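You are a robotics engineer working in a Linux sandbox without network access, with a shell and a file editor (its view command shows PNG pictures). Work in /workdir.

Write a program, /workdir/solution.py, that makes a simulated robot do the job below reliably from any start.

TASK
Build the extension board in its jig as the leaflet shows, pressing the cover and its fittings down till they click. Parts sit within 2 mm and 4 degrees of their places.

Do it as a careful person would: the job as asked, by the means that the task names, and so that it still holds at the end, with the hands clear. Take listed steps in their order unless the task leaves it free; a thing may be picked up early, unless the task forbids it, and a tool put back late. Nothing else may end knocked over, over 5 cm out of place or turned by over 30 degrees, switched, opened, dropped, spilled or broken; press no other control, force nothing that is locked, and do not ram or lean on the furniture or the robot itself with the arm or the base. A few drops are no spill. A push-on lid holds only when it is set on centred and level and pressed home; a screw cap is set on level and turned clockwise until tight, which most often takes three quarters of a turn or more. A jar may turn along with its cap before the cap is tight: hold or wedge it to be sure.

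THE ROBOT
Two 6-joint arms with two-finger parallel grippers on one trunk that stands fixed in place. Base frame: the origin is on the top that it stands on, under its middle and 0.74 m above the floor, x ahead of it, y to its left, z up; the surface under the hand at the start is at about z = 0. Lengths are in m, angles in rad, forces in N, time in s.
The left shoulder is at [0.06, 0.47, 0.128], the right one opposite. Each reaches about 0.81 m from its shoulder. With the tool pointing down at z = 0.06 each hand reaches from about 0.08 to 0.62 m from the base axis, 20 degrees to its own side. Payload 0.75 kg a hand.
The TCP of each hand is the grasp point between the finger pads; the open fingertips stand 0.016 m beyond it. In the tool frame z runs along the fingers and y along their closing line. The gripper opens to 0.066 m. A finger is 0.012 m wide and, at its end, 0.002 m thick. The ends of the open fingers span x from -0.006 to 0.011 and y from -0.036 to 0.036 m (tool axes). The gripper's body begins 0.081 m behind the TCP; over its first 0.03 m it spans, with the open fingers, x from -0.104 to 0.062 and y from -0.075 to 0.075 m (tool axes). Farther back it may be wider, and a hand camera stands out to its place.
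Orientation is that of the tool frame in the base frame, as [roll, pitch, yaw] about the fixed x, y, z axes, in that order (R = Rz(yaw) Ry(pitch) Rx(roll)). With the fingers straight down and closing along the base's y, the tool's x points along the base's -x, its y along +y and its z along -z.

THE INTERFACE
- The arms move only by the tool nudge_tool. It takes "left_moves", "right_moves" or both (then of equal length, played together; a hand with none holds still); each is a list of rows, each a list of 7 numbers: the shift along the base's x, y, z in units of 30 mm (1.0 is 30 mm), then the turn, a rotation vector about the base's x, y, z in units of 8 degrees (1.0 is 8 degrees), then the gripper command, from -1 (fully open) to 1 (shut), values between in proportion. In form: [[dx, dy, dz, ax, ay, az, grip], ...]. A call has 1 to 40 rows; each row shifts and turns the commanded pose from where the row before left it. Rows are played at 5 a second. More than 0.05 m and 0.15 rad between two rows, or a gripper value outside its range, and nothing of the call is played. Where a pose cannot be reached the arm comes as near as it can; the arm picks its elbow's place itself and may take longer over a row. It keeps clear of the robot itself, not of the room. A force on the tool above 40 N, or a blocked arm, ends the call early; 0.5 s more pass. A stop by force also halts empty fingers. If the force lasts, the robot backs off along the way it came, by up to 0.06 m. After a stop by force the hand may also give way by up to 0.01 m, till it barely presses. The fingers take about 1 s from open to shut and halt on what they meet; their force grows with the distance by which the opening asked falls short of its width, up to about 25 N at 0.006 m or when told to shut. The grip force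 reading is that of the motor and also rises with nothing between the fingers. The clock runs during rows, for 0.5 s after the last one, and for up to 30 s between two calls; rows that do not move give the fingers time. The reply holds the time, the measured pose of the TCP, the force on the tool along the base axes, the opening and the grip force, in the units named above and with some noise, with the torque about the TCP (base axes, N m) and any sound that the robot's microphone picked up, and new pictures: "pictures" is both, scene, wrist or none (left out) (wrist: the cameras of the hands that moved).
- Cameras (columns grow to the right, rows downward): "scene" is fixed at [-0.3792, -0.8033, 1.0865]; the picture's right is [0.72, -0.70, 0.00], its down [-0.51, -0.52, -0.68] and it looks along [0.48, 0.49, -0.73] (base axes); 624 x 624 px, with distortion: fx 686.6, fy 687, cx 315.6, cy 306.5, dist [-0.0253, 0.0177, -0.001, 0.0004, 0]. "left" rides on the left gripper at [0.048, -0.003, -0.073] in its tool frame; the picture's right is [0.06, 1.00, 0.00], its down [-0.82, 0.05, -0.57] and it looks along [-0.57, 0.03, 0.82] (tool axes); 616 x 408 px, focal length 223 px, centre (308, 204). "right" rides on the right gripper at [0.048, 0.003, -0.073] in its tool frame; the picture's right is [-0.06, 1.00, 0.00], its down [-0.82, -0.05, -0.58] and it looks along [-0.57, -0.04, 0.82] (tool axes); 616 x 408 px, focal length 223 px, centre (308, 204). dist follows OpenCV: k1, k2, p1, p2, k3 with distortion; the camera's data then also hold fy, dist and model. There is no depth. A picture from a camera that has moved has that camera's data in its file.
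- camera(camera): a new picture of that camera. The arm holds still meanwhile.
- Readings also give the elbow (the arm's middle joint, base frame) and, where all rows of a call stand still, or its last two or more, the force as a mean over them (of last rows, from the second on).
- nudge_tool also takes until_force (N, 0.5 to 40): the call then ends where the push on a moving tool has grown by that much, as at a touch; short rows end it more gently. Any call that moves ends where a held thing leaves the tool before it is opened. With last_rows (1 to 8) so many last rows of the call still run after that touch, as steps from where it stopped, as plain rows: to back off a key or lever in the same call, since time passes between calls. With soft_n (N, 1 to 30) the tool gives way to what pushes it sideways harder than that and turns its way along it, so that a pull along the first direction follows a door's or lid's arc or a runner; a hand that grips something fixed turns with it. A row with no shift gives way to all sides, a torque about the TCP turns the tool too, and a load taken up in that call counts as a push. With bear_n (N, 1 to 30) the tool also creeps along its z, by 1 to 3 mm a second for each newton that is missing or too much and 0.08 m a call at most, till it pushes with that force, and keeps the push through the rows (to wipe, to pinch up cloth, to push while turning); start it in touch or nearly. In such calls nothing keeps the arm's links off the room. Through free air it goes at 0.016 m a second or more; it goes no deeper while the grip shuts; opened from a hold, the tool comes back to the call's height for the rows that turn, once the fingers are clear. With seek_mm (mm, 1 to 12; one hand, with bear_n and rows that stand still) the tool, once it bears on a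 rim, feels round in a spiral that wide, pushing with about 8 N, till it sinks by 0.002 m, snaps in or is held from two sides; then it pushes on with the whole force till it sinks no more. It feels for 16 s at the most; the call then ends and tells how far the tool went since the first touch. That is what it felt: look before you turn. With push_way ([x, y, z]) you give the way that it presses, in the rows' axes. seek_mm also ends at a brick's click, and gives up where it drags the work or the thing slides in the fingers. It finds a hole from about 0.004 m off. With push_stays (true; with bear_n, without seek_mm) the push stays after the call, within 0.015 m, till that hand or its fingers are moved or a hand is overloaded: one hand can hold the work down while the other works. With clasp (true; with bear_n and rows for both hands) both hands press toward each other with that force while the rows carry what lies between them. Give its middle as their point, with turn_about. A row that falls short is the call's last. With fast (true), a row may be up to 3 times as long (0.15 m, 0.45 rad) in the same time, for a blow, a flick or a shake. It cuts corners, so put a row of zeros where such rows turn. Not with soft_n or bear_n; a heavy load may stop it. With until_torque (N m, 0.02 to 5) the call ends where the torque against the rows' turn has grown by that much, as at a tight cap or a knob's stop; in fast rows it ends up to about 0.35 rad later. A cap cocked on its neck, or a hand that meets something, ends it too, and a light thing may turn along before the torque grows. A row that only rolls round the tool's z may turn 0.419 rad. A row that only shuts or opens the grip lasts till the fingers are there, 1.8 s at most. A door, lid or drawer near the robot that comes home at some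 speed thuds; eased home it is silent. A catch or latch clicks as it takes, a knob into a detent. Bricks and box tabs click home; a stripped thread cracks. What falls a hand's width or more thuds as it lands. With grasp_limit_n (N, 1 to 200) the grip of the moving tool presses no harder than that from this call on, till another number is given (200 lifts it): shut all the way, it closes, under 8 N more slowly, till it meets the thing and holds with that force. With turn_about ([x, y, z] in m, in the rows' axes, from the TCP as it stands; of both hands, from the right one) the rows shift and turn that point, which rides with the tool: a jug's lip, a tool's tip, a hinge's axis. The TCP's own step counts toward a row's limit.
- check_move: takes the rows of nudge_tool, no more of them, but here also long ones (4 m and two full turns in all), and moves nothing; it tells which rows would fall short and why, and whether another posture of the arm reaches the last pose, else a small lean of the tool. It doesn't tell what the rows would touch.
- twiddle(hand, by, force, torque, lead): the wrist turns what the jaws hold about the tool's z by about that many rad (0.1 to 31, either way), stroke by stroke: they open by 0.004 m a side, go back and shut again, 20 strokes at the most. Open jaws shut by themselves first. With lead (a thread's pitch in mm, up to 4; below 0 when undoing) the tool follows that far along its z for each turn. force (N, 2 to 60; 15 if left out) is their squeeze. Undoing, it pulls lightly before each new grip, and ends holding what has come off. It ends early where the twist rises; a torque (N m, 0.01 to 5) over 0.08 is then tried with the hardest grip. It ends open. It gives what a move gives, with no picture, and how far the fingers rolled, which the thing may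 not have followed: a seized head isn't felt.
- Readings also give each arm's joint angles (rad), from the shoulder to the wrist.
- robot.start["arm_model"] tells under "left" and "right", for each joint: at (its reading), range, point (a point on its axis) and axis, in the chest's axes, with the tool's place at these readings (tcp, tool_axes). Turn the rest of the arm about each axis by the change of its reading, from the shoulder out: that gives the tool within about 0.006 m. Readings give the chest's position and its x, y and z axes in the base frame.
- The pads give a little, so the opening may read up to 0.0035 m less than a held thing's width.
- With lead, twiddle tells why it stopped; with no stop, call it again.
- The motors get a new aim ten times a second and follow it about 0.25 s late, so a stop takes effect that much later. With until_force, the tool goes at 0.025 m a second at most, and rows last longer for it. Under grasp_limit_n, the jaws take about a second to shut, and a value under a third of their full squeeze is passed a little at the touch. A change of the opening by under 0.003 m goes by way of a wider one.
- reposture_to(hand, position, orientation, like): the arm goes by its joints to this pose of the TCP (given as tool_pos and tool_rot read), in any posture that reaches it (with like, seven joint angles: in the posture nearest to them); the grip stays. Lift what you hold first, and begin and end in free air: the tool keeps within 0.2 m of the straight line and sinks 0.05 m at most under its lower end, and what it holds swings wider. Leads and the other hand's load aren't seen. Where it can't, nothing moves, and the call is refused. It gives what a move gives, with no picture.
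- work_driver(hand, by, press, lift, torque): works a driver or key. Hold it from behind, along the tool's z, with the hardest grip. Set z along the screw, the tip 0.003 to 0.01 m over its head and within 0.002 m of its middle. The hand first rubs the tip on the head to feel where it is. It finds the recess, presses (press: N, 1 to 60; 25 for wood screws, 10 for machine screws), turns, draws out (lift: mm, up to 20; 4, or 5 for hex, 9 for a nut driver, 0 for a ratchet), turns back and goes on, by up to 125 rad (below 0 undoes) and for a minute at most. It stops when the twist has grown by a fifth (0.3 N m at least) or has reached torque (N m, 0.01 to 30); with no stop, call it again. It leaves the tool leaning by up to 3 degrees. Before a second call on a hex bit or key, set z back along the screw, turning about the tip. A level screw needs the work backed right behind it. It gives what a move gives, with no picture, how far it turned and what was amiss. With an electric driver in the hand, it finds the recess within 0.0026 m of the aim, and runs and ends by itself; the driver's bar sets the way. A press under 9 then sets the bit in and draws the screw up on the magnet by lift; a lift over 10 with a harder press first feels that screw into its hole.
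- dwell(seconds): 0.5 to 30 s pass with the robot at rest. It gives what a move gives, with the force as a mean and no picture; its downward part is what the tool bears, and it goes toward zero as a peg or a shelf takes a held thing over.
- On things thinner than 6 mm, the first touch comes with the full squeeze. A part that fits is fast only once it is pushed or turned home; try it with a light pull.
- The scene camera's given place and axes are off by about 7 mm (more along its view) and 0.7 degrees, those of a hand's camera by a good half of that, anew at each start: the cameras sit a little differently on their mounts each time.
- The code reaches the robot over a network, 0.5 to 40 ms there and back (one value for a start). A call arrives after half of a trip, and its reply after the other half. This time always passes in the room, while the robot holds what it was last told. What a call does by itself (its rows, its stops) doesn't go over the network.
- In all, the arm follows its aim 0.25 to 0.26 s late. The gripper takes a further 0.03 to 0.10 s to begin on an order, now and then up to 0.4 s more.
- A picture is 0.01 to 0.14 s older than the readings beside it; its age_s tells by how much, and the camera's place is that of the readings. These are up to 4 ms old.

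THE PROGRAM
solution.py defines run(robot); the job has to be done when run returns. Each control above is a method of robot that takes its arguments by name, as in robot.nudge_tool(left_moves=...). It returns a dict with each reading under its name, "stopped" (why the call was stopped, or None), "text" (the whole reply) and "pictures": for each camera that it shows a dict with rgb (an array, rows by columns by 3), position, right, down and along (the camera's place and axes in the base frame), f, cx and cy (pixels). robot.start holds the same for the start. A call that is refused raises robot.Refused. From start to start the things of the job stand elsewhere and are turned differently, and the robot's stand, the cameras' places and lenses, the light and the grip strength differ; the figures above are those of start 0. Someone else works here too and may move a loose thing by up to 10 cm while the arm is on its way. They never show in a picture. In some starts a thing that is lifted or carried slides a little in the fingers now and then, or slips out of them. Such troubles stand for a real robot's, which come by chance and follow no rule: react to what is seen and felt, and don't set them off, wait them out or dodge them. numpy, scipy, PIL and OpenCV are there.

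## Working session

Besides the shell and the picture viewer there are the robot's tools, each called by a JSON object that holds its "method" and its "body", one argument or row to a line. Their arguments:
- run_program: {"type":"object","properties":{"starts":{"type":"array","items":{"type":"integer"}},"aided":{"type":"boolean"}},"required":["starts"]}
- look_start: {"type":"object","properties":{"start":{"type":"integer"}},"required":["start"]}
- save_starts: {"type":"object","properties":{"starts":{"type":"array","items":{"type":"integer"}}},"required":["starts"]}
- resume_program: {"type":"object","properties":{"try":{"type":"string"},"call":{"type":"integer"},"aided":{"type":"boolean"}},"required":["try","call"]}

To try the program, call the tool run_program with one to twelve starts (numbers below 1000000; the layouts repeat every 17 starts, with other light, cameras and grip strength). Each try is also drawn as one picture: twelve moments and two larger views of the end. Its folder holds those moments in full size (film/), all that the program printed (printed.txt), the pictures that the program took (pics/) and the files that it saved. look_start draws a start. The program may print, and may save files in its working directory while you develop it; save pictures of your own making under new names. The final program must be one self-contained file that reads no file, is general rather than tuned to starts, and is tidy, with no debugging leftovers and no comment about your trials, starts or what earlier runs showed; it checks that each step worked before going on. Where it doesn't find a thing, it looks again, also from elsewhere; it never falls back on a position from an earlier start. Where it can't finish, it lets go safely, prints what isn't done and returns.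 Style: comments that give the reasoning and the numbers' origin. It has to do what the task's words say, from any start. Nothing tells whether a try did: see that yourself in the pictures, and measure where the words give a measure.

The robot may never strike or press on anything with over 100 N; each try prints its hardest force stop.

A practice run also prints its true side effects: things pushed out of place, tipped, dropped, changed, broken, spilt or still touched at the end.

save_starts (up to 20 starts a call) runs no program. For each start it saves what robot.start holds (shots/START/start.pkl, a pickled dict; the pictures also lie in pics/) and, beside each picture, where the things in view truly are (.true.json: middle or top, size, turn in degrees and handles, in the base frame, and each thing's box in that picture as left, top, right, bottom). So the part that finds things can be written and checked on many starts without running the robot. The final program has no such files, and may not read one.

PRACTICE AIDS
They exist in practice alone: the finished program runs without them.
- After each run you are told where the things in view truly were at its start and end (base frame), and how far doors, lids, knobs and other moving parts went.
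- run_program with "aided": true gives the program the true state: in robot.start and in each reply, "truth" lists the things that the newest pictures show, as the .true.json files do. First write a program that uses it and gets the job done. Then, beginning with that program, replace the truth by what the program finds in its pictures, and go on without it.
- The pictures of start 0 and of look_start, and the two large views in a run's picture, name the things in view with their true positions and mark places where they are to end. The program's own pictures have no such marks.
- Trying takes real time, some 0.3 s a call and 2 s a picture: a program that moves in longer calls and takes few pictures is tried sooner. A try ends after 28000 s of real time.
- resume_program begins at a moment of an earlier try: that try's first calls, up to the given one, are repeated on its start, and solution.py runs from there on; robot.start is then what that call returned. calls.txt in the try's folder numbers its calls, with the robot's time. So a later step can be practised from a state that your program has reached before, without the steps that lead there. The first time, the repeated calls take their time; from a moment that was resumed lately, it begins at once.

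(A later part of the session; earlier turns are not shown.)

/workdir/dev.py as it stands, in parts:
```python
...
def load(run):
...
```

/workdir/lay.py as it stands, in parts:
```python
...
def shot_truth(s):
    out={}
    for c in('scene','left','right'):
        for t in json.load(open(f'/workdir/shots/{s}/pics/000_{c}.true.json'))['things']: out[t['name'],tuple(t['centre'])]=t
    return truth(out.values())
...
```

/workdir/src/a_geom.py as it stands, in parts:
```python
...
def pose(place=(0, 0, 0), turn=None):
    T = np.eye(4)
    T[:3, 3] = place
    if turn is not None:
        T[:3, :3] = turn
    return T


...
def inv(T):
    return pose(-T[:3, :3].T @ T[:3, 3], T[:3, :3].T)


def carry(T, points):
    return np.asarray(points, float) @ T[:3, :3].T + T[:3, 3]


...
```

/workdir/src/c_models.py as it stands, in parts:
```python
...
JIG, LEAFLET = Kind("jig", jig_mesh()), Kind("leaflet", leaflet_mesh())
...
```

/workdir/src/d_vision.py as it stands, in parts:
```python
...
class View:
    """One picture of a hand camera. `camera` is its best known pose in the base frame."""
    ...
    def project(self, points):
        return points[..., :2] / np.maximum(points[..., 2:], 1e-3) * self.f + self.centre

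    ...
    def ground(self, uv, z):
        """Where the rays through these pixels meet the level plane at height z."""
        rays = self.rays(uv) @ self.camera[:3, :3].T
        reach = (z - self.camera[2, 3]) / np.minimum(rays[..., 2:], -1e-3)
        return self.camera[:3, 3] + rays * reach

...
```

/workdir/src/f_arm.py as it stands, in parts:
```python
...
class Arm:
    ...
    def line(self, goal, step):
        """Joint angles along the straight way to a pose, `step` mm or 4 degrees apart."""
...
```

```bash
cd /workdir && cat src/c_models.py; cat ed.py ev.sh dev.py; ls runs 2>/dev/null | tail; ls
```

```text
from b_mesh import *
#<
# ---------------------------------------------------------------------------------------------
# The things of the job. Each frame lies in the middle of the foot. On the board, x runs from the
# inlet to the far end and y away from the robot, as in the leaflet's view from above. Sizes are
# the parts' own, in mm. Colours are those of level faces beside a table that looks like TABLE.
# ---------------------------------------------------------------------------------------------

TABLE, WOOD, DARK = np.array([110, 140, 110]), np.array([160, 105, 52]), np.array([50, 48, 46])
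WHITE, BLUE, RED = np.array([250, 248, 232]), np.array([84, 168, 235]), np.array([205, 52, 42])
GREEN, BRASS, STEEL = np.array([55, 150, 75]), np.array([110, 85, 22]), np.array([215, 225, 205])
ORANGE, YELLOW = np.array([245, 133, 45]), np.array([230, 185, 37])

JIG_TOP, SHELL_TOP, COVER_TOP = 10, 22, 50   # heights over the table once assembled
RECESS, SLOT = 8, 7                          # depth of the shell's channels and of the stand's slots
CHANNELS = {"red": -16, "green": 0, "black": 16}
WINDOWS = (-39, 7, 53, 99)
STRIP_COLOURS = {"red": RED, "green": GREEN, "black": DARK}
TABS = {"red": -46, "green": 0, "black": 46}
LEAFLET_LEAN = 30 * DEG


def jig_mesh():
    m, top = Mesh(), JIG_TOP
    label = m.mark(oblong(50, 12, top, -70, -44.2), RED)
    m.solid([oblong(329, 109.6, z, radius=2.6) for z in (0, top)], WOOD, [label])
    m.box(14, 24, top, top + 5.5, RED, -155.3)
    stop = ((top, 0), (top + 4, 0), (top + 8, 3))  # height, and set-back of the chamfered inner side
    for x, side in itertools.product((-108, 108), (-1, 1)):
        m.solid([oblong(24, 10 - c, z, x, side * (34.7 + c / 2)) for z, c in stop], DARK)
    for end, y, width in ((1, 0, 40), (-1, -21, 12), (-1, 21, 12)):
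        m.solid([oblong(10 - c, width, z, end * (136.7 + c / 2), y) for z, c in stop], DARK)
    return m.done()


def shell_mesh():
    m = Mesh()
    holes = [m.pit(oblong(19.8, 33.4, 12, -92), RECESS, 0.8 * WHITE, 0.7 * WHITE)]
    for name, y in CHANNELS.items():
        holes.append(m.pit(oblong(177.4, 6.4, 12, 30, y), RECESS, 0.8 * WHITE, 0.58 * WHITE))
        holes.append(m.mark(oblong(9, 9, 12, -67.1, y), STRIP_COLOURS[name]))
    m.solid([oblong(262, 58, z, radius=3.2) for z in (0, 12)], WHITE, holes)
    m.box(3, 21.6, 2, 12, DARK, -132.5)
    for x, y in itertools.product((-124.7, 124.7), (-22.1, 22.1)):
        m.solid([circle(r, z, x, y, 8) for r, z in ((2.8, 12), (2.8, 18.5), (1, 22))], WHITE)
    return m.done()


def cover_mesh():
    m = Mesh()
    holes = [oblong(35.2, 39.3, 28, x) for x in WINDOWS] + [oblong(15.2, 23.2, 28, -79)]
    holes += [circle(4.5, 28, -109, 13.5), circle(5.5, 28, -109, -13.5)]
    m.solid([oblong(262, 58, z, radius=3.4) for z in (0, 28)], BLUE,
            [m.pit(hole, 4, 0.5 * BLUE) for hole in holes])
    m.pit(oblong(252, 50, 24), 23.9, 0.25 * BLUE, 0.45 * TABLE)
    return m.done()


def strip_mesh(name):
    m = Mesh()
    m.box(176, 5.1, 0, 8, STRIP_COLOURS[name])
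    m.box(174, 3.2, 8, 9.6, 1.1 * BRASS)
    for x, y in itertools.product(WINDOWS, (-2, 2)):
        m.box(10, 0.8, 8, 13.5, 1.1 * BRASS, x - 30, y)
    m.box(15.7, 7.8, 8, 22.7, STRIP_COLOURS[name], TABS[name])
    return m.done()


def terminal_mesh():
    m = Mesh()
    screws = [m.mark(circle(2.75, 18.8, x, y, 10), 0.7 * BRASS) for x in (-4.5, 4.5) for y in (-10, 0, 10)]
    m.solid([oblong(18.3, 32.1, z) for z in (0, 18.8)], ORANGE, screws)
    return m.done()


def socket_mesh():
    m = Mesh(gloss=0.8)
    holes = [m.mark(circle(r, 18.9, x, y, 12), 0.7 * DARK)
             for r, x, y in ((3.9, 0, 11.2), (2.9, -9.5, -11), (2.9, 9.5, -11))]
    m.box(34, 38, 0, 11.5, 0.6 * WHITE)
    m.solid([oblong(39.8, 45.8, z, radius=2.5) for z in (11.5, 18.9)], WHITE, holes)
    return m.done()


def switch_mesh():
    m = Mesh(gloss=0.25)
    m.box(14, 22, 0, 11, DARK)
    m.solid([oblong(18.6, 27.7, z, radius=1.2) for z in (11, 18)], DARK)
    rocker = oblong(12.2, 20.2, 20.3, 0, -0.4)
    rocker[:, 2] += 1.45 * np.sign(rocker[:, 1])
    m.solid([oblong(12.2, 20.2, 18, 0, -0.4), rocker], RED)
    return m.done()


def turned_mesh(stem, head, colour):
    m = Mesh(gloss=0.37)
    m.solid([circle(stem, z) for z in (0, head[0][1])], STEEL)
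    m.solid([circle(r, z) for r, z in head], colour)
    m.done().sharp[:] = False  # with the glints on it, only its outline is to be trusted
    return m


def stand_mesh():
    m = Mesh()
    slots = [m.pit(oblong(179.4, 7.2, 12, 0, y), SLOT, 0.7 * WOOD, 0.45 * WOOD) for y in (-33, 0, 33)]
    m.solid([oblong(200, 100, z, radius=3) for z in (0, 12)], WOOD, slots)
    return m.done()


def block_mesh():
    m = Mesh()
    holes = [m.mark(circle(5, 14, x, 0, 12), 0.25 * WOOD) for x in (-22, 22)]
    m.solid([oblong(90, 40, z, radius=3) for z in (0, 14)], WOOD, holes)
    return m.done()


def leaflet_mesh():
    """The easel's face with its two large drawings. Its frame lies in the middle of the front edge."""
    m = Mesh()

    def leaning(outline):
        return np.array([[x, y * np.sin(LEAFLET_LEAN), y * np.cos(LEAFLET_LEAN)] for x, y, *_ in outline])

    jigs = leaning(oblong(181, 62, 0, 102, 47)), leaning([(-175, 60), (-52, 13), (-20, 36), (-150, 86)])
    boards = leaning(oblong(146, 35, 0, 102, 47)), leaning([(-152, 60), (-56, 27), (-41, 41), (-142, 79)])
    for jig, board in zip(jigs, boards):
        m.face(jig, 0.75 * WOOD, [m.mark(board, 0.7 * BLUE)])
    m.face(leaning(oblong(420, 306, 0, 0, 153)), 0.85 * WHITE, jigs)
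    return m.done()


def finger_mesh(side):
    """A finger's blade in the tool's frame, with the inner side of its tip at y = 0."""
    m, rings = Mesh(), []
    for z, front, back, inner, outer in ((-43, 20.4, -22.3, 5.9, 27.5), (15, 9.0, -0.9, -0.1, 1.7)):
        ring = np.array([[front, outer, z], [back, outer, z], [back, inner, z], [front, inner, z]])
        rings.append((ring * [1, side, 1])[::side])
    m.solid(rings, 0.6 * DARK)
    m.done().sharp[:] = False  # its dark faces cannot be told apart: only the outline is of use
    return m


FINGERS = {side: finger_mesh(side) for side in (1, -1)}
FINGERTIP = np.array([4.0, 0, 15.5])  # midway between the middles of both tips, in the tool's frame


class Kind:
    """What is known about one sort of thing.

    grips: (turn of the closing line from the part's y, width there); grip_at: where the fingertips
    go; slide: how far along x the grip may be moved; turns: turns about z that leave it the same;
    depth: how far it goes into its place; clicks: whether it has to be pressed home.
    """

    def __init__(self, name, mesh, grips=(), grip_at=(0, 0, 0), slide=0, turns=1, depth=0, clicks=False):
        self.name, self.mesh, self.grips, self.grip_at = name, mesh, grips, np.array(grip_at, float)
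        self.slide, self.turns, self.depth, self.clicks = slide, turns, depth, clicks
        self.body = [(mesh, np.eye(4))]
        self.top = mesh.high[2]
        self.radius = np.linalg.norm(np.maximum(mesh.high, -mesh.low)[:2])
        # Any higher than this over its place, it may be standing on the rim; a long one with one end.
        self.proud = depth - 4 if self.radius < 50 else depth / 2 - 0.5
        self.gauge = 35 < (mesh.high - mesh.low)[1] < 120  # broad and level, so of use for the calibration


QUARTER = np.pi / 2
ROUND = 12  # a round part is tried at this many turns
JIG, LEAFLET = Kind("jig", jig_mesh()), Kind("leaflet", leaflet_mesh())
STAND, BLOCK = Kind("strip stand", stand_mesh(), turns=2), Kind("small parts stand", block_mesh(), turns=2)
# The fingertips stay 1 to 3 mm over whatever the part comes to rest in.
SHELL = Kind("shell", shell_mesh(), [(0, 58)], (0, 0, 3), slide=40, depth=8)
COVER = Kind("cover", cover_mesh(), [(0, 58)], (0, 0, 11), slide=40, depth=10, clicks=True)
STRIPS = {name: Kind(name + " strip", strip_mesh(name), [(0, 8)], (TABS[name], 0, 14.5),
                     turns=1 if TABS[name] else 2, depth=RECESS) for name in CHANNELS}
TERMINAL = Kind("terminal block", terminal_mesh(), [(0, 32), (QUARTER, 18)], (0, 0, 9.5),
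                turns=2, depth=RECESS)
SOCKET = Kind("socket", socket_mesh(), [(0, 46), (QUARTER, 40)], (0, 0, 11), depth=11, clicks=True)
SWITCH = Kind("switch", switch_mesh(), [(0, 28), (QUARTER, 19)], (0, 0, 11), depth=11, clicks=True)
LENS = Kind("pilot lens", turned_mesh(3.6, ((5.9, 9), (5.9, 18), (3.6, 20.7)), YELLOW),
            [(k * np.pi / 6, 12) for k in range(6)], (0, 0, 9), turns=ROUND, depth=9, clicks=True)
FUSE = Kind("fuse holder", turned_mesh(4.4, ((6.9, 9), (6.9, 20.8)), DARK),
            [(k * np.pi / 6, 14) for k in range(6)], (0, 0, 9), turns=ROUND, depth=9, clicks=True)

# The leaflet's steps in their order: each part with its place in the jig's frame.
STEPS = ([(SHELL, flat(0, 0, JIG_TOP))]
         + [(STRIPS[name], flat(30, y, SHELL_TOP - RECESS)) for name, y in CHANNELS.items()]
         + [(TERMINAL, flat(-92, 0, SHELL_TOP - RECESS)), (COVER, flat(0, 0, SHELL_TOP))]
         + [(kind, flat(x, y, COVER_TOP - kind.depth)) for kind, x, y in
            [(SOCKET, x, 0) for x in WINDOWS] + [(SWITCH, -79, 0), (LENS, -109, 13.5), (FUSE, -109, -13.5)]])
# Large things are sought first, so that no piece of them is taken for a small one.
SOUGHT = (LEAFLET, JIG, STAND, COVER, SHELL, BLOCK, SOCKET, TERMINAL, *STRIPS.values(), SWITCH, LENS, FUSE)
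COUNTS = {kind: len(WINDOWS) if kind is SOCKET else 1 for kind in SOUGHT}
def sub(f,a,b,n=1):
    f='/workdir/src/'+f; s=open(f).read(); assert s.count(a)>=1,(f,a); open(f,'w').write(s.replace(a,b,n))
def between(f,a,b,new):
    f='/workdir/src/'+f; s=open(f).read(); i=s.index(a); j=s.index(b,i) if b else len(s); open(f,'w').write(s[:i]+new+s[j:])
#!/bin/bash
# ev.sh RUNPREFIX : events of each start
for d in /workdir/runs/$1*; do echo "## $(basename $d) $(grep -c '==' $d/trace.txt) steps, last: $(grep '==' $d/trace.txt | tail -1) $(tail -1 $d/trace.txt) $(cat $d/printed.txt | head -2 | cut -c1-150)"; grep -E "^[0-9]+ (EV|lost)|Error|^  File" $d/trace.txt | grep -v "${3:-zzzz}" | cut -c1-150 | head -${2:-14}; done
"""Development helpers: logging proxy."""
import pickle, time, copy, numpy as np
class Logged:
    def __init__(s,robot):
        s._r=robot; s.Refused=robot.Refused; s.start=robot.start; s.log=[('start',{},s._slim(robot.start),None)]; s.note=None
    def _slim(s,r):
        r=dict(r)
        if r.get('pictures'):
            import cv2
            r['pictures']={c:{**{a:b for a,b in p.items() if a!='rgb'},'png':cv2.imencode('.png',np.ascontiguousarray(p['rgb']))[1]} for c,p in r['pictures'].items()}
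        return r
    def __getattr__(s,n):
        def f(**k):
            try: r=getattr(s._r,n)(**k)
            except s.Refused as e:
                s.log.append((n,k,{'refused':str(e)},None)); raise
            s.log.append((n,copy.deepcopy(k),s._slim(r),copy.deepcopy(s.note() if callable(s.note) else s.note))); return r
        return f
    def save(s): pickle.dump(s.log,open('log.pkl','wb'))
def load(run):
    import cv2
    L=pickle.load(open(f'/workdir/runs/{run}/log.pkl','rb'))
    class P(dict):
        def __missing__(s,k):
            if k=='rgb': return cv2.imdecode(s['png'],1)
            raise KeyError(k)
    for n,k,r,_ in L:
        if r.get('pictures'): r['pictures']={c:P(p) for c,p in r['pictures'].items()}
    return L
TRACE=[None,None]
def fmt(a):
    if isinstance(a,(float,np.floating)): return '%.2f'%a
    if isinstance(a,np.ndarray): return '['+' '.join('%.1f'%x for x in a.ravel())+']'
    if isinstance(a,(tuple,list)): return '('+' '.join(fmt(x) for x in a)+')'
    return str(a)
def trace(*a):
    if TRACE[0]: print(len(TRACE[1].log)-1,*[fmt(x) for x in a],file=TRACE[0],flush=True)
def tw(T):
    from scipy.spatial.transform import Rotation
    return np.r_[T[:3,3],Rotation.from_matrix(T[:3,:3]).as_rotvec(degrees=True)]
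def devrun(robot,Job):
    import traceback
    robot=Logged(robot); TRACE[:]=open('trace.txt','w'),robot; t0=time.process_time()
    try:
        s=Job(robot); s.kind='survey'
        robot.note=lambda:(s.kind,s.phase,[(x.kind.name,x.T.copy(),x.seat) for x in s.room.things],[(a.offsets,a.mount,a.held and a.held[1],a.stand) for a in s.arms])
        s.run()
    except BaseException: trace('EV crash',traceback.format_exc()); print('crash')
    finally: trace('end',time.process_time()-t0); robot.save()
NAMES={'shell':'white lower shell','red strip':'red contact strip','green strip':'green contact strip','black strip':'black contact strip','cover':'blue cover','socket':'socket insert','switch':'switch module'}
def truth_of(thing,reply):
    """truth minus belief of a thing: centre (base axes), yaw, true tilt"""
    k=thing.kind; c=thing.T[:3,:3]@((k.mesh.low+k.mesh.high)/2)+thing.T[:3,3]
    ts=[t for t in reply.get('truth') or () if t['name']==NAMES.get(k.name,k.name)]
    if not ts: return None
    t=min(ts,key=lambda t:np.linalg.norm(1000*np.array(t['centre'])-c)); T=thing.T
    per=360/k.turns; y=(t['yaw']-np.degrees(np.arctan2(T[1,0]-T[0,1],T[0,0]+T[1,1]))+per/2)%per-per/2
    return np.r_[1000*np.array(t['centre'])-c,y*(k.turns<3),t['tilt'],np.degrees(np.arccos(min(T[2,2],1)))]
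027_start26
027_start29
027_start30
027_start31
027_start32
027_start33
027_start34
027_start35
027_start38
027_start40
__pycache__
b1.py
b2.py
b3.py
b4.py
build.py
bundle.py
c1.py
closeset.pkl
cm2.pkl
cm3.pkl
crop.py
cs.py
d1.py
d2.py
d3.py
d4.py
d5.py
data.py
dev.py
e1.py
ed.py
ev.sh
f1.py
f2.py
g1.py
g2.py
g3.py
g4.py
j1.py
j2.py
j3.py
k1.py
k2.py
k3.py
k4.py
kin0.py
l1.py
lay.py
lg.py
m1.py
m2.py
m3.py
mkset.py
mont.py
o0
o1
old
p1.py
pics
pm.py
q1.py
q2.py
q3.py
q4.py
r_gl.py
r_small.py
r_strip.py
refine.py
rp.py
rs.py
runs
rv.py
rw.py
s1.py
sg.py
sg2.py
shots
side.py
sideset.pkl
sl.py
solution.py
src
start0
sw.pkl
t1.py
t2.py
t3.py
tl.py
v
vis.py
w1.py
w2.py
x1.py
x10.py
x11.py
x12.py
x13.py
x2.py
x3.py
x4.py
x5.py
x5r.py
x6.py
x6r.py
x7.py
x8.py
x9.py
y1.py
y2.py
y3.py
z1.py
z10.py
z11.py
z2.py
z3.py
z4.py
z5.py
z6.py
z7.py
z8.py
z9.py
```

```bash
cd /workdir && ls shots | head -40; ls shots/0 shots/0/pics; cat shots/0/pics/000_scene.json; cat mont.py lay.py | head -60
```

```text
0
1
10
11
12
13
14
15
16
2
3
4
5
6
7
8
9
shots/0:
pics
start.pkl

shots/0/pics:
000_left.json
000_left.png
000_left.true.json
000_right.json
000_right.png
000_right.true.json
000_scene.json
000_scene.png
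000_scene.true.json
{"position": [-0.3792, -0.8033, 1.0865], "right": [0.7167, -0.6974, 0.0], "down": [-0.5088, -0.5229, -0.6839], "along": [0.477, 0.4902, -0.7295], "f": 686.6, "cx": 315.6, "cy": 306.5, "fy": 687.0, "dist": [-0.0253, 0.0177, -0.001, 0.0004, 0], "model": "radial", "age_s": 0.117}import sys,cv2,numpy as np
out=sys.argv[1]; cols=int(sys.argv[2]); sc=float(sys.argv[3]); fs=sys.argv[4:]
ims=[]
for f in fs:
    im=cv2.imread(f); im=cv2.resize(im,None,fx=sc,fy=sc,interpolation=cv2.INTER_CUBIC if sc>=1 else cv2.INTER_AREA)
    cv2.putText(im,f.split('/')[-1],(5,im.shape[0]-8),0,0.5,(0,255,255),1); ims.append(im)
H=max(i.shape[0] for i in ims); W=max(i.shape[1] for i in ims)
ims=[cv2.copyMakeBorder(i,0,H-i.shape[0],0,W-i.shape[1],0) for i in ims]
while len(ims)%cols: ims.append(ims[0]*0)
cv2.imwrite(out,np.vstack([np.hstack(ims[i:i+cols]) for i in range(0,len(ims),cols)]))
import sys,json; sys.path.insert(0,'/workdir/src')
sys.path.insert(0,"/workdir"); from d_vision import *
KIND={'white lower shell':SHELL,'red contact strip':STRIPS['red'],'green contact strip':STRIPS['green'],'black contact strip':STRIPS['black'],'terminal block':TERMINAL,'blue cover':COVER,'socket insert':SOCKET,'switch module':SWITCH,'fuse holder':FUSE,'pilot lens':LENS,'strip stand':STAND,'small parts stand':BLOCK,'leaflet':LEAFLET}
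def truth(things):
    out=[]
    for t in things:
        if t['name'] not in KIND: continue
        k=KIND[t['name']]; T=flat(t['centre'][0]*1000,t['centre'][1]*1000,t['foot_top_z'][0]*1000,t['yaw']*DEG)
        if k is SHELL: T=T@flat(1.5,0)
        if k is LEAFLET: T=T@flat(0,-96.5)
        out.append((k,T))
        if k is BLOCK: out.append((JIG,flat(T[0,3]-105,T[1,3]-370,0,-90*DEG)))
    return out
def shot_truth(s):
    out={}
    for c in('scene','left','right'):
        for t in json.load(open(f'/workdir/shots/{s}/pics/000_{c}.true.json'))['things']: out[t['name'],tuple(t['centre'])]=t
    return truth(out.values())
def plan(items,k=0.3,W=(-150,800),H=(-750,750)):
    im=np.full((int((W[1]-W[0])*k),int((H[1]-H[0])*k),3),(110,140,110),np.uint8)
    px=lambda p:np.round(np.c_[(H[1]-p[:,1])*k,(W[1]-p[:,0])*k]).astype(np.int32)
    for c,r in(((60,470),105),((60,-470),105),((0,0),50)): cv2.circle(im,tuple(px(np.array([c]))[0].tolist()),int(r*k),(40,40,40),-1)
    for kind,T in sorted(items,key=lambda i:i[1][2,3]+(i[0].top if i[0] is not LEAFLET else 0)):
        for f,c,n in sorted(zip(kind.mesh.faces,kind.mesh.colours,kind.mesh.normals),key=lambda a:a[0][0][:,2].mean()):
            if n[2]>.3: cv2.fillConvexPoly(im,px(carry(T,f[0])),c[::-1].tolist())
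    return im
if __name__=='__main__':
    ims=[]
    for s in range(17):
        im=plan(shot_truth(s),.27); cv2.putText(im,str(s),(3,18),0,.6,(0,0,0),2); ims.append(cv2.copyMakeBorder(im,1,1,1,1,0))
    while len(ims)%4: ims.append(ims[0]*0)
    cv2.imwrite('v/a.png',np.vstack([np.hstack(ims[i:i+4]) for i in range(0,len(ims),4)]))
```

```bash
cd /workdir && cat src/d_vision.py | sed -n 1,110p
```

```text
from c_models import *
#<
# ---------------------------------------------------------------------------------------------
# Fitting meshes to a picture. Across every visible edge of a mesh, the colour profile that the
# meshes predict is slid over the picture's; the pose that explains most matches is then sought.
# ---------------------------------------------------------------------------------------------

STEP = 0.5   # px between the points of a profile
HALF = 7     # points on each side of an edge that a predicted profile has


def slopes(profiles):
    """Colour slopes along profiles. Shadows change only brightness, so its slope counts less."""
    slope = np.diff(profiles, axis=1)
    hue = ndimage.gaussian_filter1d(profiles[:, 1:] + profiles[:, :-1], 2 / STEP, 1, mode="nearest") + 4
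    hue /= np.linalg.norm(hue, axis=2, keepdims=True)
    brightening = (slope * hue).sum(2, keepdims=True)
    return slope - brightening * hue + 0.5 * brightening / np.sqrt(3)


class View:
    """One picture of a hand camera. `camera` is its best known pose in the base frame."""

    def __init__(self, picture, camera):
        self.rgb = np.asarray(picture["rgb"], np.float32)[..., :3]
        # Exposure and colour cast differ between pictures; the green table serves as a grey card.
        sample = self.rgb[::4, ::4].reshape(-1, 3)
        green = sample[(sample[:, 1] > 1.1 * sample[:, ::2].max(1)) & (sample[:, 1] > 45)]
        gain = np.float32(TABLE / np.median(green, axis=0) if len(green) > 150 else np.ones(3))
        self.rgb, self.ceiling = np.minimum(self.rgb, 250) * gain, np.float32(250) * gain  # brighter is burnt out
        self.f = picture["f"]
        self.centre = np.array([picture["cx"], picture["cy"]]) - 0.5  # pixel middles are whole
        self.size = np.array(self.rgb.shape[1::-1])
        self.camera = camera
        self.hidden = np.zeros(self.rgb.shape[:2], bool)
        self.toplight = 0.5  # share of the light on level faces that upright ones do not get

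    @staticmethod
    def from_above(pitch):
        """An empty view from 100 m up, which is as good as a plan with `pitch` mm to the pixel."""
        return View(dict(rgb=np.zeros((1, 1, 3)), f=1e5 / pitch, cx=0.5, cy=0.5), pose((0, 0, 1e5), np.diag([-1, 1, -1])))

    def project(self, points):
        return points[..., :2] / np.maximum(points[..., 2:], 1e-3) * self.f + self.centre

    def rays(self, uv):
        uv = np.asarray(uv, float)
        return np.concatenate([(uv - self.centre) / self.f, np.ones(uv.shape[:-1] + (1,))], -1)

    def ground(self, uv, z):
        """Where the rays through these pixels meet the level plane at height z."""
        rays = self.rays(uv) @ self.camera[:3, :3].T
        reach = (z - self.camera[2, 3]) / np.minimum(rays[..., 2:], -1e-3)
        return self.camera[:3, 3] + rays * reach

    def shows(self, uv, margin=1):
        inside = ((uv >= margin) & (uv <= self.size - 1 - margin)).all(-1)
        pixel = np.clip(np.round(uv), 0, self.size - 1).astype(int)
        return inside & ~self.hidden[pixel[..., 1], pixel[..., 0]]

    def sample(self, uv):
        uv = uv.astype(np.float32)
        return cv2.remap(np.asarray(self.rgb, np.float32), uv[..., 0], uv[..., 1], cv2.INTER_CUBIC,
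                         borderMode=cv2.BORDER_REPLICATE)

    def cast(self, scene, uv):
        """Colour, depth and index of what `scene` (mesh, pose in camera) shows at these pixels."""
        order = np.argsort(uv[:, 0])
        u, v = uv[order].T
        rays = self.rays(uv[order])
        colour = np.tile(np.array(TABLE, float), (len(u), 1))
        depth, owner = np.full(len(u), np.inf), np.full(len(u), -1)
        for index, (mesh, T) in enumerate(scene):
            corners = carry(T, mesh.corners)
            normals = mesh.normals @ T[:3, :3].T
            offsets = (normals * carry(T, mesh.anchors)).sum(1)
            pixels = self.project(corners)
            low = np.minimum.reduceat(pixels, mesh.starts)
            high = np.maximum.reduceat(pixels, mesh.starts)
            first, last = np.searchsorted(u, low[:, 0]), np.searchsorted(u, high[:, 0])
            wanted = ((offsets < 0) & (last > first) & (high[:, 1] > v.min()) & (low[:, 1] < v.max())
                      & (np.maximum.reduceat(corners[:, 2], mesh.starts) > 1))
            if not wanted.any():
                continue
            walls = np.cross(corners, carry(T, mesh.successors))
            up = np.clip(normals @ self.camera[2, :3, None], -0.3, 1)
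            shaded = np.hypot(mesh.colours * (0.5 + self.toplight * up), mesh.gloss * TABLE * np.clip(1 - 2 * up, 0, 1))
            for f in np.flatnonzero(wanted):
                rows = v[first[f]:last[f]]
                hit = first[f] + np.flatnonzero((rows >= low[f, 1]) & (rows <= high[f, 1]))
                for k, span in enumerate(mesh.spans[f]):
                    if len(hit):
                        hit = hit[((rays[hit] @ walls[span].T).max(1) <= 0) == (k == 0)]
                if len(hit):
                    along = offsets[f] / (rays[hit] @ normals[f])
                    nearer = along < depth[hit]
                    hit = hit[nearer]
                    depth[hit], owner[hit] = along[nearer], index
                    colour[hit] = shaded[f]
        back = np.argsort(order)
        return colour[back], depth[back], owner[back]

    def edge_points(self, mesh, T, spacing):
        """Points on the outline and creases of a mesh, with the edge's normal in the picture."""
        eye = inv(T)[:3, 3]
        facing = ((eye - mesh.anchors) * mesh.normals).sum(1) > 0
        seen = facing[mesh.sides].sum(1)
        edges = mesh.edges[(seen == 1) | ((seen == 2) & mesh.sharp)]
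        a, b = mesh.corners[edges], mesh.successors[edges]
        # Steps of at most 0.5 mm are thinned to the wanted spacing, which is in pixels.
```

```bash
cd /workdir && export OMP_NUM_THREADS=1 && cat > tb.py <<'E'
import json,cv2,numpy as np,sys
from lay import *
def rect(s,k=0.22,W=(-350,1100),H=(-1000,1000),z=0):
    j=json.load(open(f'shots/{s}/pics/000_scene.json')); im=cv2.imread(f'shots/{s}/pics/000_scene.png')
    v,u=np.mgrid[:int((W[1]-W[0])*k),:int((H[1]-H[0])*k)]
    P=np.stack([W[1]-v/k,H[1]-u/k,0*u+z],-1)/1000-j['position']
    R=np.array([j['right'],j['down'],j['along']]); c=P@R.T; x,y=c[...,0]/c[...,2],c[...,1]/c[...,2]
    k1,k2,p1,p2,k3=j.get('dist',[0]*5); r=x*x+y*y; d=1+k1*r+k2*r*r
    xd=x*d+2*p1*x*y+p2*(r+2*x*x); yd=y*d+p1*(r+2*y*y)+2*p2*x*y
    out=cv2.remap(im,np.float32(xd*j['f']+j['cx']),np.float32(yd*j.get('fy',j['f'])+j['cy']),cv2.INTER_AREA)
    for X in range(-200,1001,200): cv2.line(out,(0,int((W[1]-X)*k)),(8,int((W[1]-X)*k)),(0,255,255),1)
    for Y in range(-800,801,200): cv2.line(out,(int((H[1]-Y)*k),0),(int((H[1]-Y)*k),8),(0,255,255),1)
    jig=[T for kk,T in shot_truth(s) if kk is JIG]
    cv2.putText(out,f'{s} {jig[0][:2,3].round() if jig else ""}',(3,out.shape[0]-6),0,.5,(0,255,255),1)
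    return out
if __name__=='__main__':
    ims=[rect(s) for s in range(12)]
    cv2.imwrite('v/a.png',np.vstack([np.hstack(ims[i:i+3]) for i in range(0,12,3)]))
E
python tb.py
```

```text
(no output)
```

View /workdir/v/a.png

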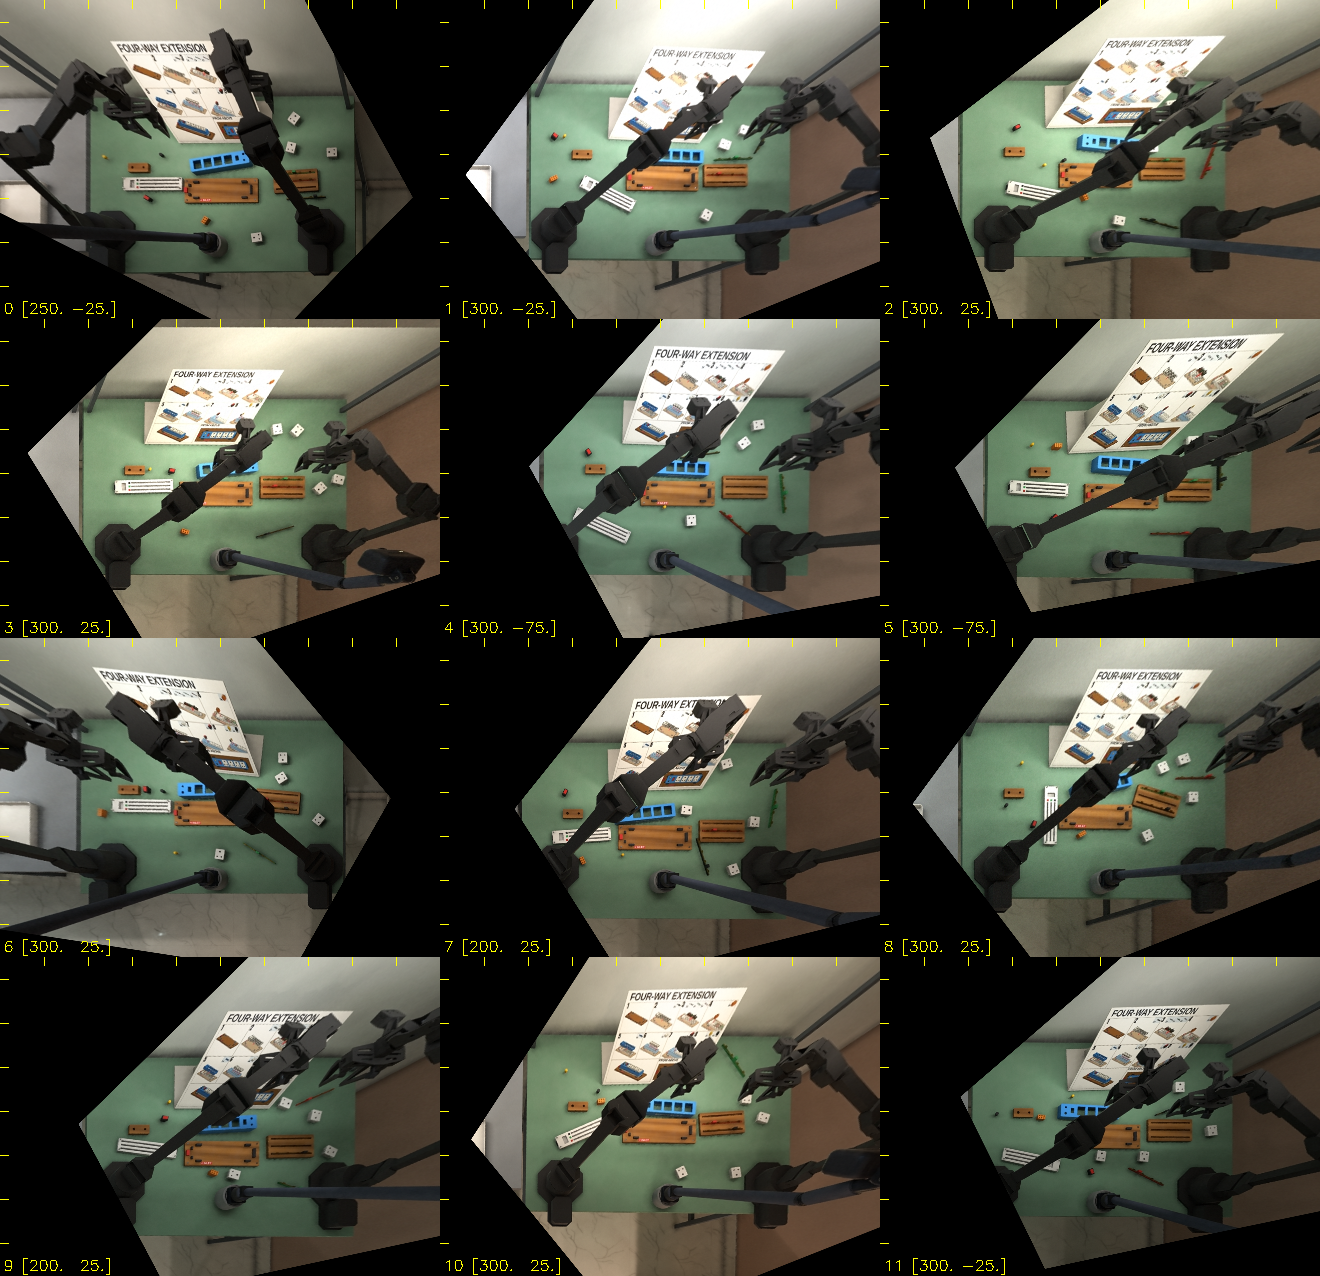

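```bash
cd /workdir && export OMP_NUM_THREADS=1 && cat > tb2.py <<'E'
import json,cv2,numpy as np,sys,pickle
from lay import *
for s in range(17):
    st=pickle.load(open(f'shots/{s}/start.pkl','rb')); p=st['pictures']['scene']
    cam=pose(1000*np.array(p['position']),np.transpose([p[n] for n in('right','down','along')]))
    view=View(p,cam)
    rgb=cv2.blur(view.rgb,(3,3))
    g=(rgb[...,1]>1.13*rgb[...,::2].max(2))&(rgb[...,1]>35)
    g=cv2.morphologyEx(np.uint8(g),cv2.MORPH_OPEN,np.ones((5,5)))
    v,u=np.nonzero(g); P=view.ground(np.c_[u,v],0)[:,:2]
    lo,hi=np.percentile(P,[0.05,99.95],axis=0)
    jig=[T for kk,T in shot_truth(s) if kk is JIG][0][:2,3]
    print(s,jig.round(),lo.round(),hi.round(),(lo-jig).round(),(hi-jig).round(),(hi-lo).round(), np.round(p['position'],2))
E
python tb2.py; python - <<'E'
import cv2,numpy as np
ims=[cv2.imread(f'/workdir/shots/{s}/pics/000_scene.png') for s in (0,3,6,10)]
cv2.imwrite('/workdir/v/a.png',np.vstack([np.hstack(ims[:2]),np.hstack(ims[2:])]))
E
```

```text
0 [250. -25.] [-137. -611.] [664. 591.] [-387. -586.] [414. 616.] [ 801. 1202.] [-0.38 -0.8   1.09]
1 [300. -25.] [ -85. -581.] [717. 596.] [-385. -556.] [417. 621.] [ 802. 1177.] [-0.57  1.1   1.39]
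2 [300.  25.] [ -68. -559.] [733. 637.] [-368. -584.] [433. 612.] [ 801. 1195.] [-0.26  1.28  1.21]
3 [300.  25.] [ -61. -566.] [736. 626.] [-361. -591.] [436. 601.] [ 797. 1192.] [-0.25  0.97  1.54]
4 [300. -75.] [ -61. -673.] [745. 526.] [-361. -598.] [445. 601.] [ 806. 1199.] [-0.04  0.52  0.93]
5 [300. -75.] [ -74. -675.] [725. 525.] [-374. -600.] [425. 600.] [ 799. 1200.] [-0.19  1.02  0.85]
6 [300.  25.] [ -56. -557.] [728. 632.] [-356. -582.] [428. 607.] [ 784. 1189.] [-0.06 -0.63  0.87]
7 [200.  25.] [-173. -564.] [622. 625.] [-373. -589.] [422. 600.] [ 795. 1188.] [-0.15  0.55  0.95]
8 [300.  25.] [ -83. -561.] [713. 632.] [-383. -586.] [413. 607.] [ 796. 1193.] [-0.49  1.08  1.28]
9 [200.  25.] [-168. -605.] [642. 609.] [-368. -630.] [442. 584.] [ 810. 1214.] [-0.32  0.95  1.08]
10 [300.  25.] [ -61. -583.] [743. 611.] [-361. -608.] [443. 586.] [ 804. 1194.] [-0.33  0.71  1.2 ]
11 [300. -25.] [ -77. -594.] [710. 583.] [-377. -569.] [410. 608.] [ 788. 1178.] [-0.13  0.84  1.13]
12 [300. -75.] [ -68. -715.] [746. 502.] [-368. -640.] [446. 577.] [ 814. 1217.] [-0.11  0.46  1.05]
13 [300.  25.] [ -71. -570.] [712. 610.] [-371. -595.] [412. 585.] [ 783. 1181.] [-0.13 -0.52  0.93]
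14 [300.  25.] [ -69. -594.] [740. 616.] [-369. -619.] [440. 591.] [ 809. 1210.] [-0.15  0.77  1.28]
15 [250. -25.] [-109. -599.] [683. 582.] [-359. -574.] [433. 607.] [ 791. 1181.] [-0.09  0.67  0.9 ]
16 [300.  25.] [ -58. -539.] [756. 650.] [-358. -564.] [456. 625.] [ 814. 1189.] [-0.39  1.28  1.25]
```

View /workdir/v/a.png

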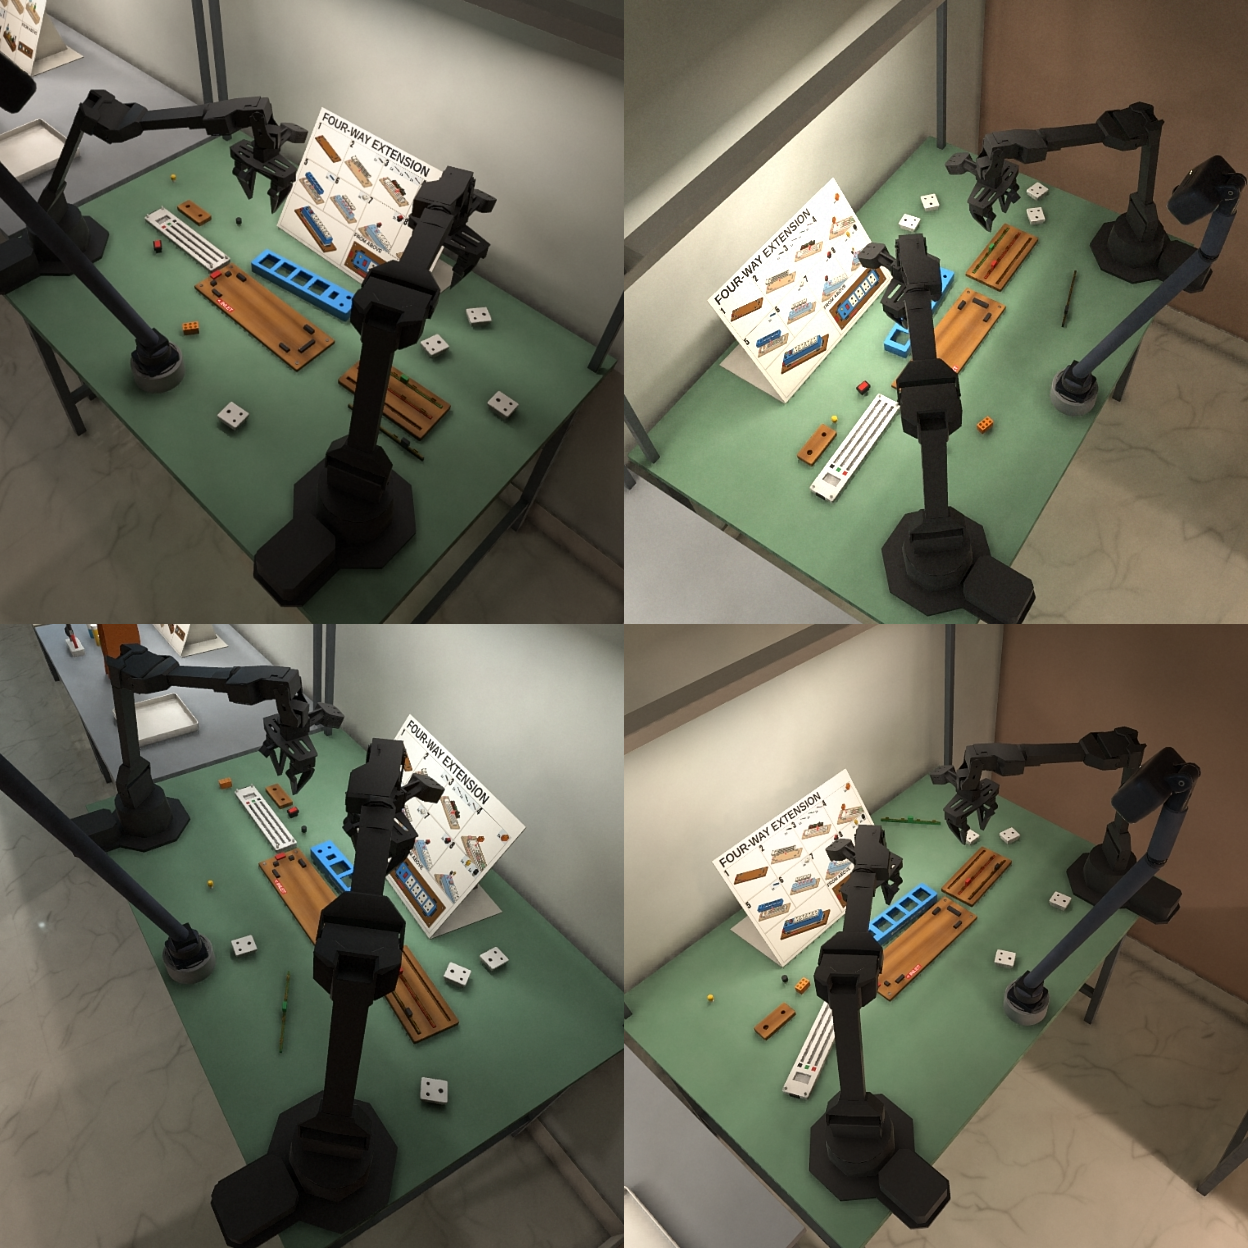

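```bash
cd /workdir && export OMP_NUM_THREADS=1 && cat > tb3.py <<'E'
import json,cv2,numpy as np,sys,pickle
from lay import *
ims=[]
for s in (0,3,10,8,1,16):
    st=pickle.load(open(f'shots/{s}/start.pkl','rb')); p=st['pictures']['scene']
    cam=pose(1000*np.array(p['position']),np.transpose([p[n] for n in('right','down','along')]))
    view=View(p,cam); jig=[T for kk,T in shot_truth(s) if kk is JIG][0][:2,3]
    for side in(1,-1):
        v,u=np.mgrid[:200,:200]
        P=np.stack([jig[0]+430+50-v,jig[1]+side*570+100-u,0*u],-1).astype(float)
        uv=view.project(carry(inv(cam),P.reshape(-1,3))).reshape(200,200,2)
        im=cv2.remap(np.clip(view.rgb*1.4,0,255).astype(np.uint8)[...,::-1].copy(),np.float32(uv[...,0]),np.float32(uv[...,1]),cv2.INTER_CUBIC)
        for k in range(0,200,50): im[k,::4]=255; im[::4,k]=255
        ims.append(im)
cv2.imwrite('v/a.png',np.vstack([np.hstack(ims[0::2]),np.hstack(ims[1::2])]))
E
python tb3.py; cat runs/027_start33/printed.txt | head; cat w2.py | head -30; cat lg.py
```

```text
"""w2.py RUN x0 y0 x1 y1 scale cols calls...: raw crops, and with believed poses"""
import sys; from rv import *
NAMES={k.name:k for k in SOUGHT}
run=sys.argv[1]; roi=[int(a) for a in sys.argv[2:6]]; sc=float(sys.argv[6]); cols=int(sys.argv[7]); calls=[int(a) for a in sys.argv[8:] if a.isdigit()]
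L=dev.load(run); ims=[]
for v in views(run):
    if v.i in calls:
        note=L[min(v.i+1,len(L)-1)][3]
        items=[(NAMES[n].mesh,inv(v.camera)@T) for n,T,s in note[2] if n!='leaflet']
        im=overlay(v,[],sc,roi); cv2.putText(im,str(v.i),(3,18),0,.6,(0,255,255),2); ims.append(im)
        if 'model' in sys.argv:
            r=cv2.resize(np.clip(255*(render(v,items)/255)**.8,0,255).astype(np.uint8),None,fx=sc,fy=sc,interpolation=cv2.INTER_CUBIC); x0,y0,x1,y1=[int(a*sc) for a in roi]; ims.append(r[y0:y1,x0:x1])
        if 'edges' in sys.argv: ims.append(overlay(v,items,sc,roi))
tile(ims,cols,'v/a.png')
"""lg.py RUN from to [name]: readings per call"""
import sys; from rv import *
L=dev.load(sys.argv[1]); nm=sys.argv[4] if len(sys.argv)>4 else None
for i in range(int(sys.argv[2]),int(sys.argv[3])+1):
    n,k,r,note=L[i]; h='left' if 'left_moves' in k else 'right'; rows=np.array(k[h+'_moves'])
    P=np.array(r[h+'_tool_pos'])*1000
    ts=[(t['centre'],t['yaw'],t['tilt']) for t in r.get('truth') or () if nm and nm in t['name']]
    ts=ts and min(ts,key=lambda t:np.linalg.norm(1000*np.array(t[0])-P))
    print(i,note[1],len(rows),(rows[:,:3].sum(0)*30).round(1),P.round(1),r[h+'_contact_force'],round(r[h+'_finger_gap']*1000,1),r.get('heard') or '',ts or '')
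```

View /workdir/v/a.png

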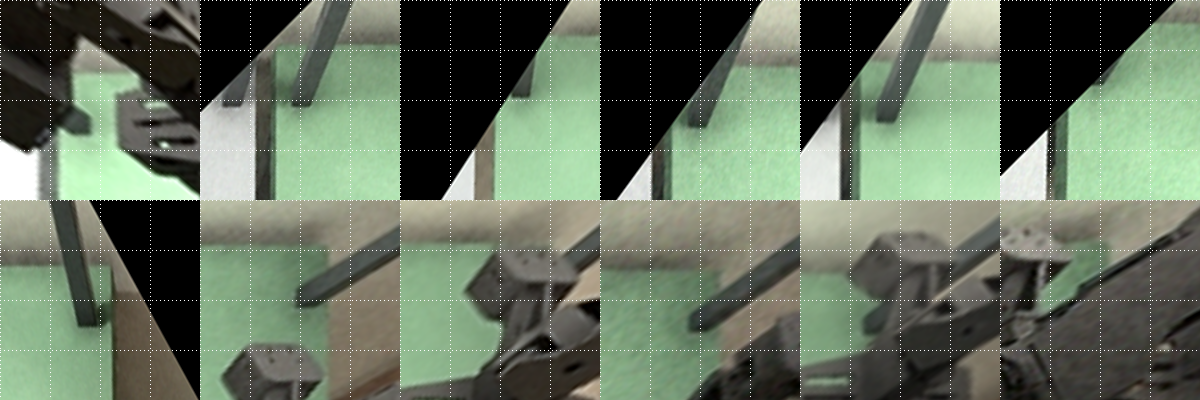

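```bash
cd /workdir && grep -n "black\|==\|EV" runs/027_start33/trace.txt | cut -c1-140 | sed -n 1,75p
```

```text
1:0 == survey 0.00
50:10 fit black strip 0 0.30 0.45 389 8.80 [308.6 -291.5 5.0]
51:10 new black strip 0 0.80 [309.6 -294.4 5.2]
84:20 == shell 83.10
121:45 == red strip 147.50
157:68 == green strip 154.70
165:69 lost black strip -0.01 0.67 [313.7 -292.8 5.0]
195:88 == black strip 154.70
263:109 reject black strip 2 0.46 0.12 242 1.79 [657.1 611.6 22.7]
281:117 EV setback black strip explore the black strip cannot be found
282:117 == black strip 408.70
337:137 fit black strip 2 0.40 0.23 263 3.81 [604.1 622.5 22.7]
338:137 new black strip 2 0.64 [596.2 622.3 25.2]
340:138 reject black strip 2 0.81 0.24 664 6.17 [576.3 608.9 22.7]
341:138 reject black strip 0 0.30 0.05 759 1.33 [613.6 615.1 0.0]
342:138 reject black strip 2 0.80 0.25 653 6.35 [577.2 609.3 22.7]
343:138 reject black strip 3 0.25 0.11 731 3.04 [589.7 633.1 3.9]
344:138 reject black strip 0 0.30 0.06 612 1.37 [616.3 614.6 0.0]
345:138 reject black strip 1 0.28 0.10 671 2.52 [635.1 629.1 3.9]
346:138 fit black strip 2 0.73 0.19 673 5.02 [573.3 602.0 22.7]
347:138 new black strip 2 0.92 [573.3 604.4 26.3]
350:138 plan black strip left 26.19 28 [596.2 622.3 25.2] [-46.0 -12.7 -7.3 -107.3 -107.3 -33.8] [475.7 529.5 3.9]
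351:140 EV setback black strip hover the left arm was stopped in row 11 (left hand): the force on the tool passed its limit at 64 N (the rea
352:140 == black strip 551.70
353:141 EV adrift [0.6 -9.7 -0.4 -3.5 4.5 10.2]
354:142 fit black strip 2 0.74 0.24 378 8.47 [598.2 614.9 22.7]
355:143 reject black strip 2 0.63 0.28 332 13.49 [586.0 614.1 22.7]
356:143 fit black strip 2 0.60 0.27 328 4.93 [589.7 614.4 22.7]
359:143 plan black strip left 18.03 28 [590.6 612.9 24.4] [-46.0 9.6 -6.9 94.2 94.2 -49.0] [481.5 551.2 3.9]
361:144 fit black strip 2 0.44 0.17 417 3.49 [584.8 635.8 22.7]
362:144 lost black strip -0.24 1.00 [590.6 612.9 24.4]
365:144 EV setback black strip hover the black strip is not where it was
366:144 == black strip 564.70
371:146 reject black strip 0 0.27 0.17 229 2.51 [588.7 319.2 0.0]
372:146 reject black strip 2 0.32 0.23 166 3.01 [593.4 344.6 22.7]
373:146 reject black strip 2 0.31 0.14 164 1.79 [562.8 289.9 22.7]
380:147 reject black strip 2 0.78 0.19 814 5.31 [574.8 613.9 22.7]
381:147 reject black strip 0 0.32 0.04 909 1.34 [601.5 616.3 0.0]
382:147 reject black strip 2 0.78 0.19 780 5.23 [579.4 613.2 22.7]
383:147 reject black strip 0 0.29 0.06 803 1.67 [625.1 616.6 0.0]
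384:147 reject black strip 2 0.76 0.19 837 5.51 [571.5 609.7 22.7]
385:147 reject black strip 2 0.65 0.18 688 4.65 [607.2 611.1 22.7]
388:147 plan black strip left 512.07 23 [584.5 637.8 21.1] [-46.0 12.7 -7.3 107.3 -107.3 33.8] [483.3 559.1 3.9]
389:148 fit black strip 2 0.51 0.25 187 6.87 [595.9 632.9 22.7]
390:148 reject black strip 0 0.42 0.15 211 2.14 [600.2 633.8 0.0]
391:148 fit black strip 2 0.49 0.21 253 3.41 [623.4 634.6 22.7]
393:148 EV setback black strip hover the black strip cannot be taken where it lies
394:148 == black strip 580.90
416:158 fit black strip 0 0.27 0.40 288 6.85 [308.1 -292.0 5.0]
417:158 new black strip 0 0.72 [308.0 -293.4 8.6]
420:159 fit black strip 0 0.45 0.42 637 17.41 [310.6 -293.7 5.0]
421:159 plan black strip right 0.22 20 [310.2 -293.8 6.1] [-42.0 0.0 -30.0 -0.0 -0.0 -180.0] [320.2 -5.1 14.0]
423:160 fit black strip 0 0.45 0.37 341 24.18 [309.8 -293.9 5.0]
424:160 fit black strip 0 0.45 0.39 345 7.31 [309.6 -293.8 5.0]
426:160 plan black strip right -0.78 20 [309.4 -293.3 4.7] [-42.0 0.0 -30.0 -0.0 -0.0 -180.0] [320.3 -5.1 14.0]
428:161 fit black strip 0 0.29 0.31 444 13.92 [309.5 -293.3 5.0]
429:161 plan black strip right -0.78 20 [309.4 -293.1 5.2] [-42.0 0.0 -30.0 -0.0 -0.0 -180.0] [320.3 -5.1 14.0]
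455:184 seat black strip 0.47 0.46 578 [0.1 1.0 0.5] [0.1 0.2 -0.1 0.0 0.2 0.3] [0.1 -0.1 -0.2 -2.3 0.1 0.2]
457:184 == terminal block 624.90
491:205 == cover 744.60
528:234 == socket 802.30
558:257 EV seek None (-0.00 0.00 0.00)
560:259 EV adrift [-0.4 -1.6 -2.8 -7.2 12.5 3.9]
568:271 == socket 808.00
599:299 == socket 808.00
630:326 == socket 808.00
662:350 == switch 808.00
693:381 == pilot lens 1131.40
724:405 == fuse holder 1175.70
758:431 == end 1226.70
```

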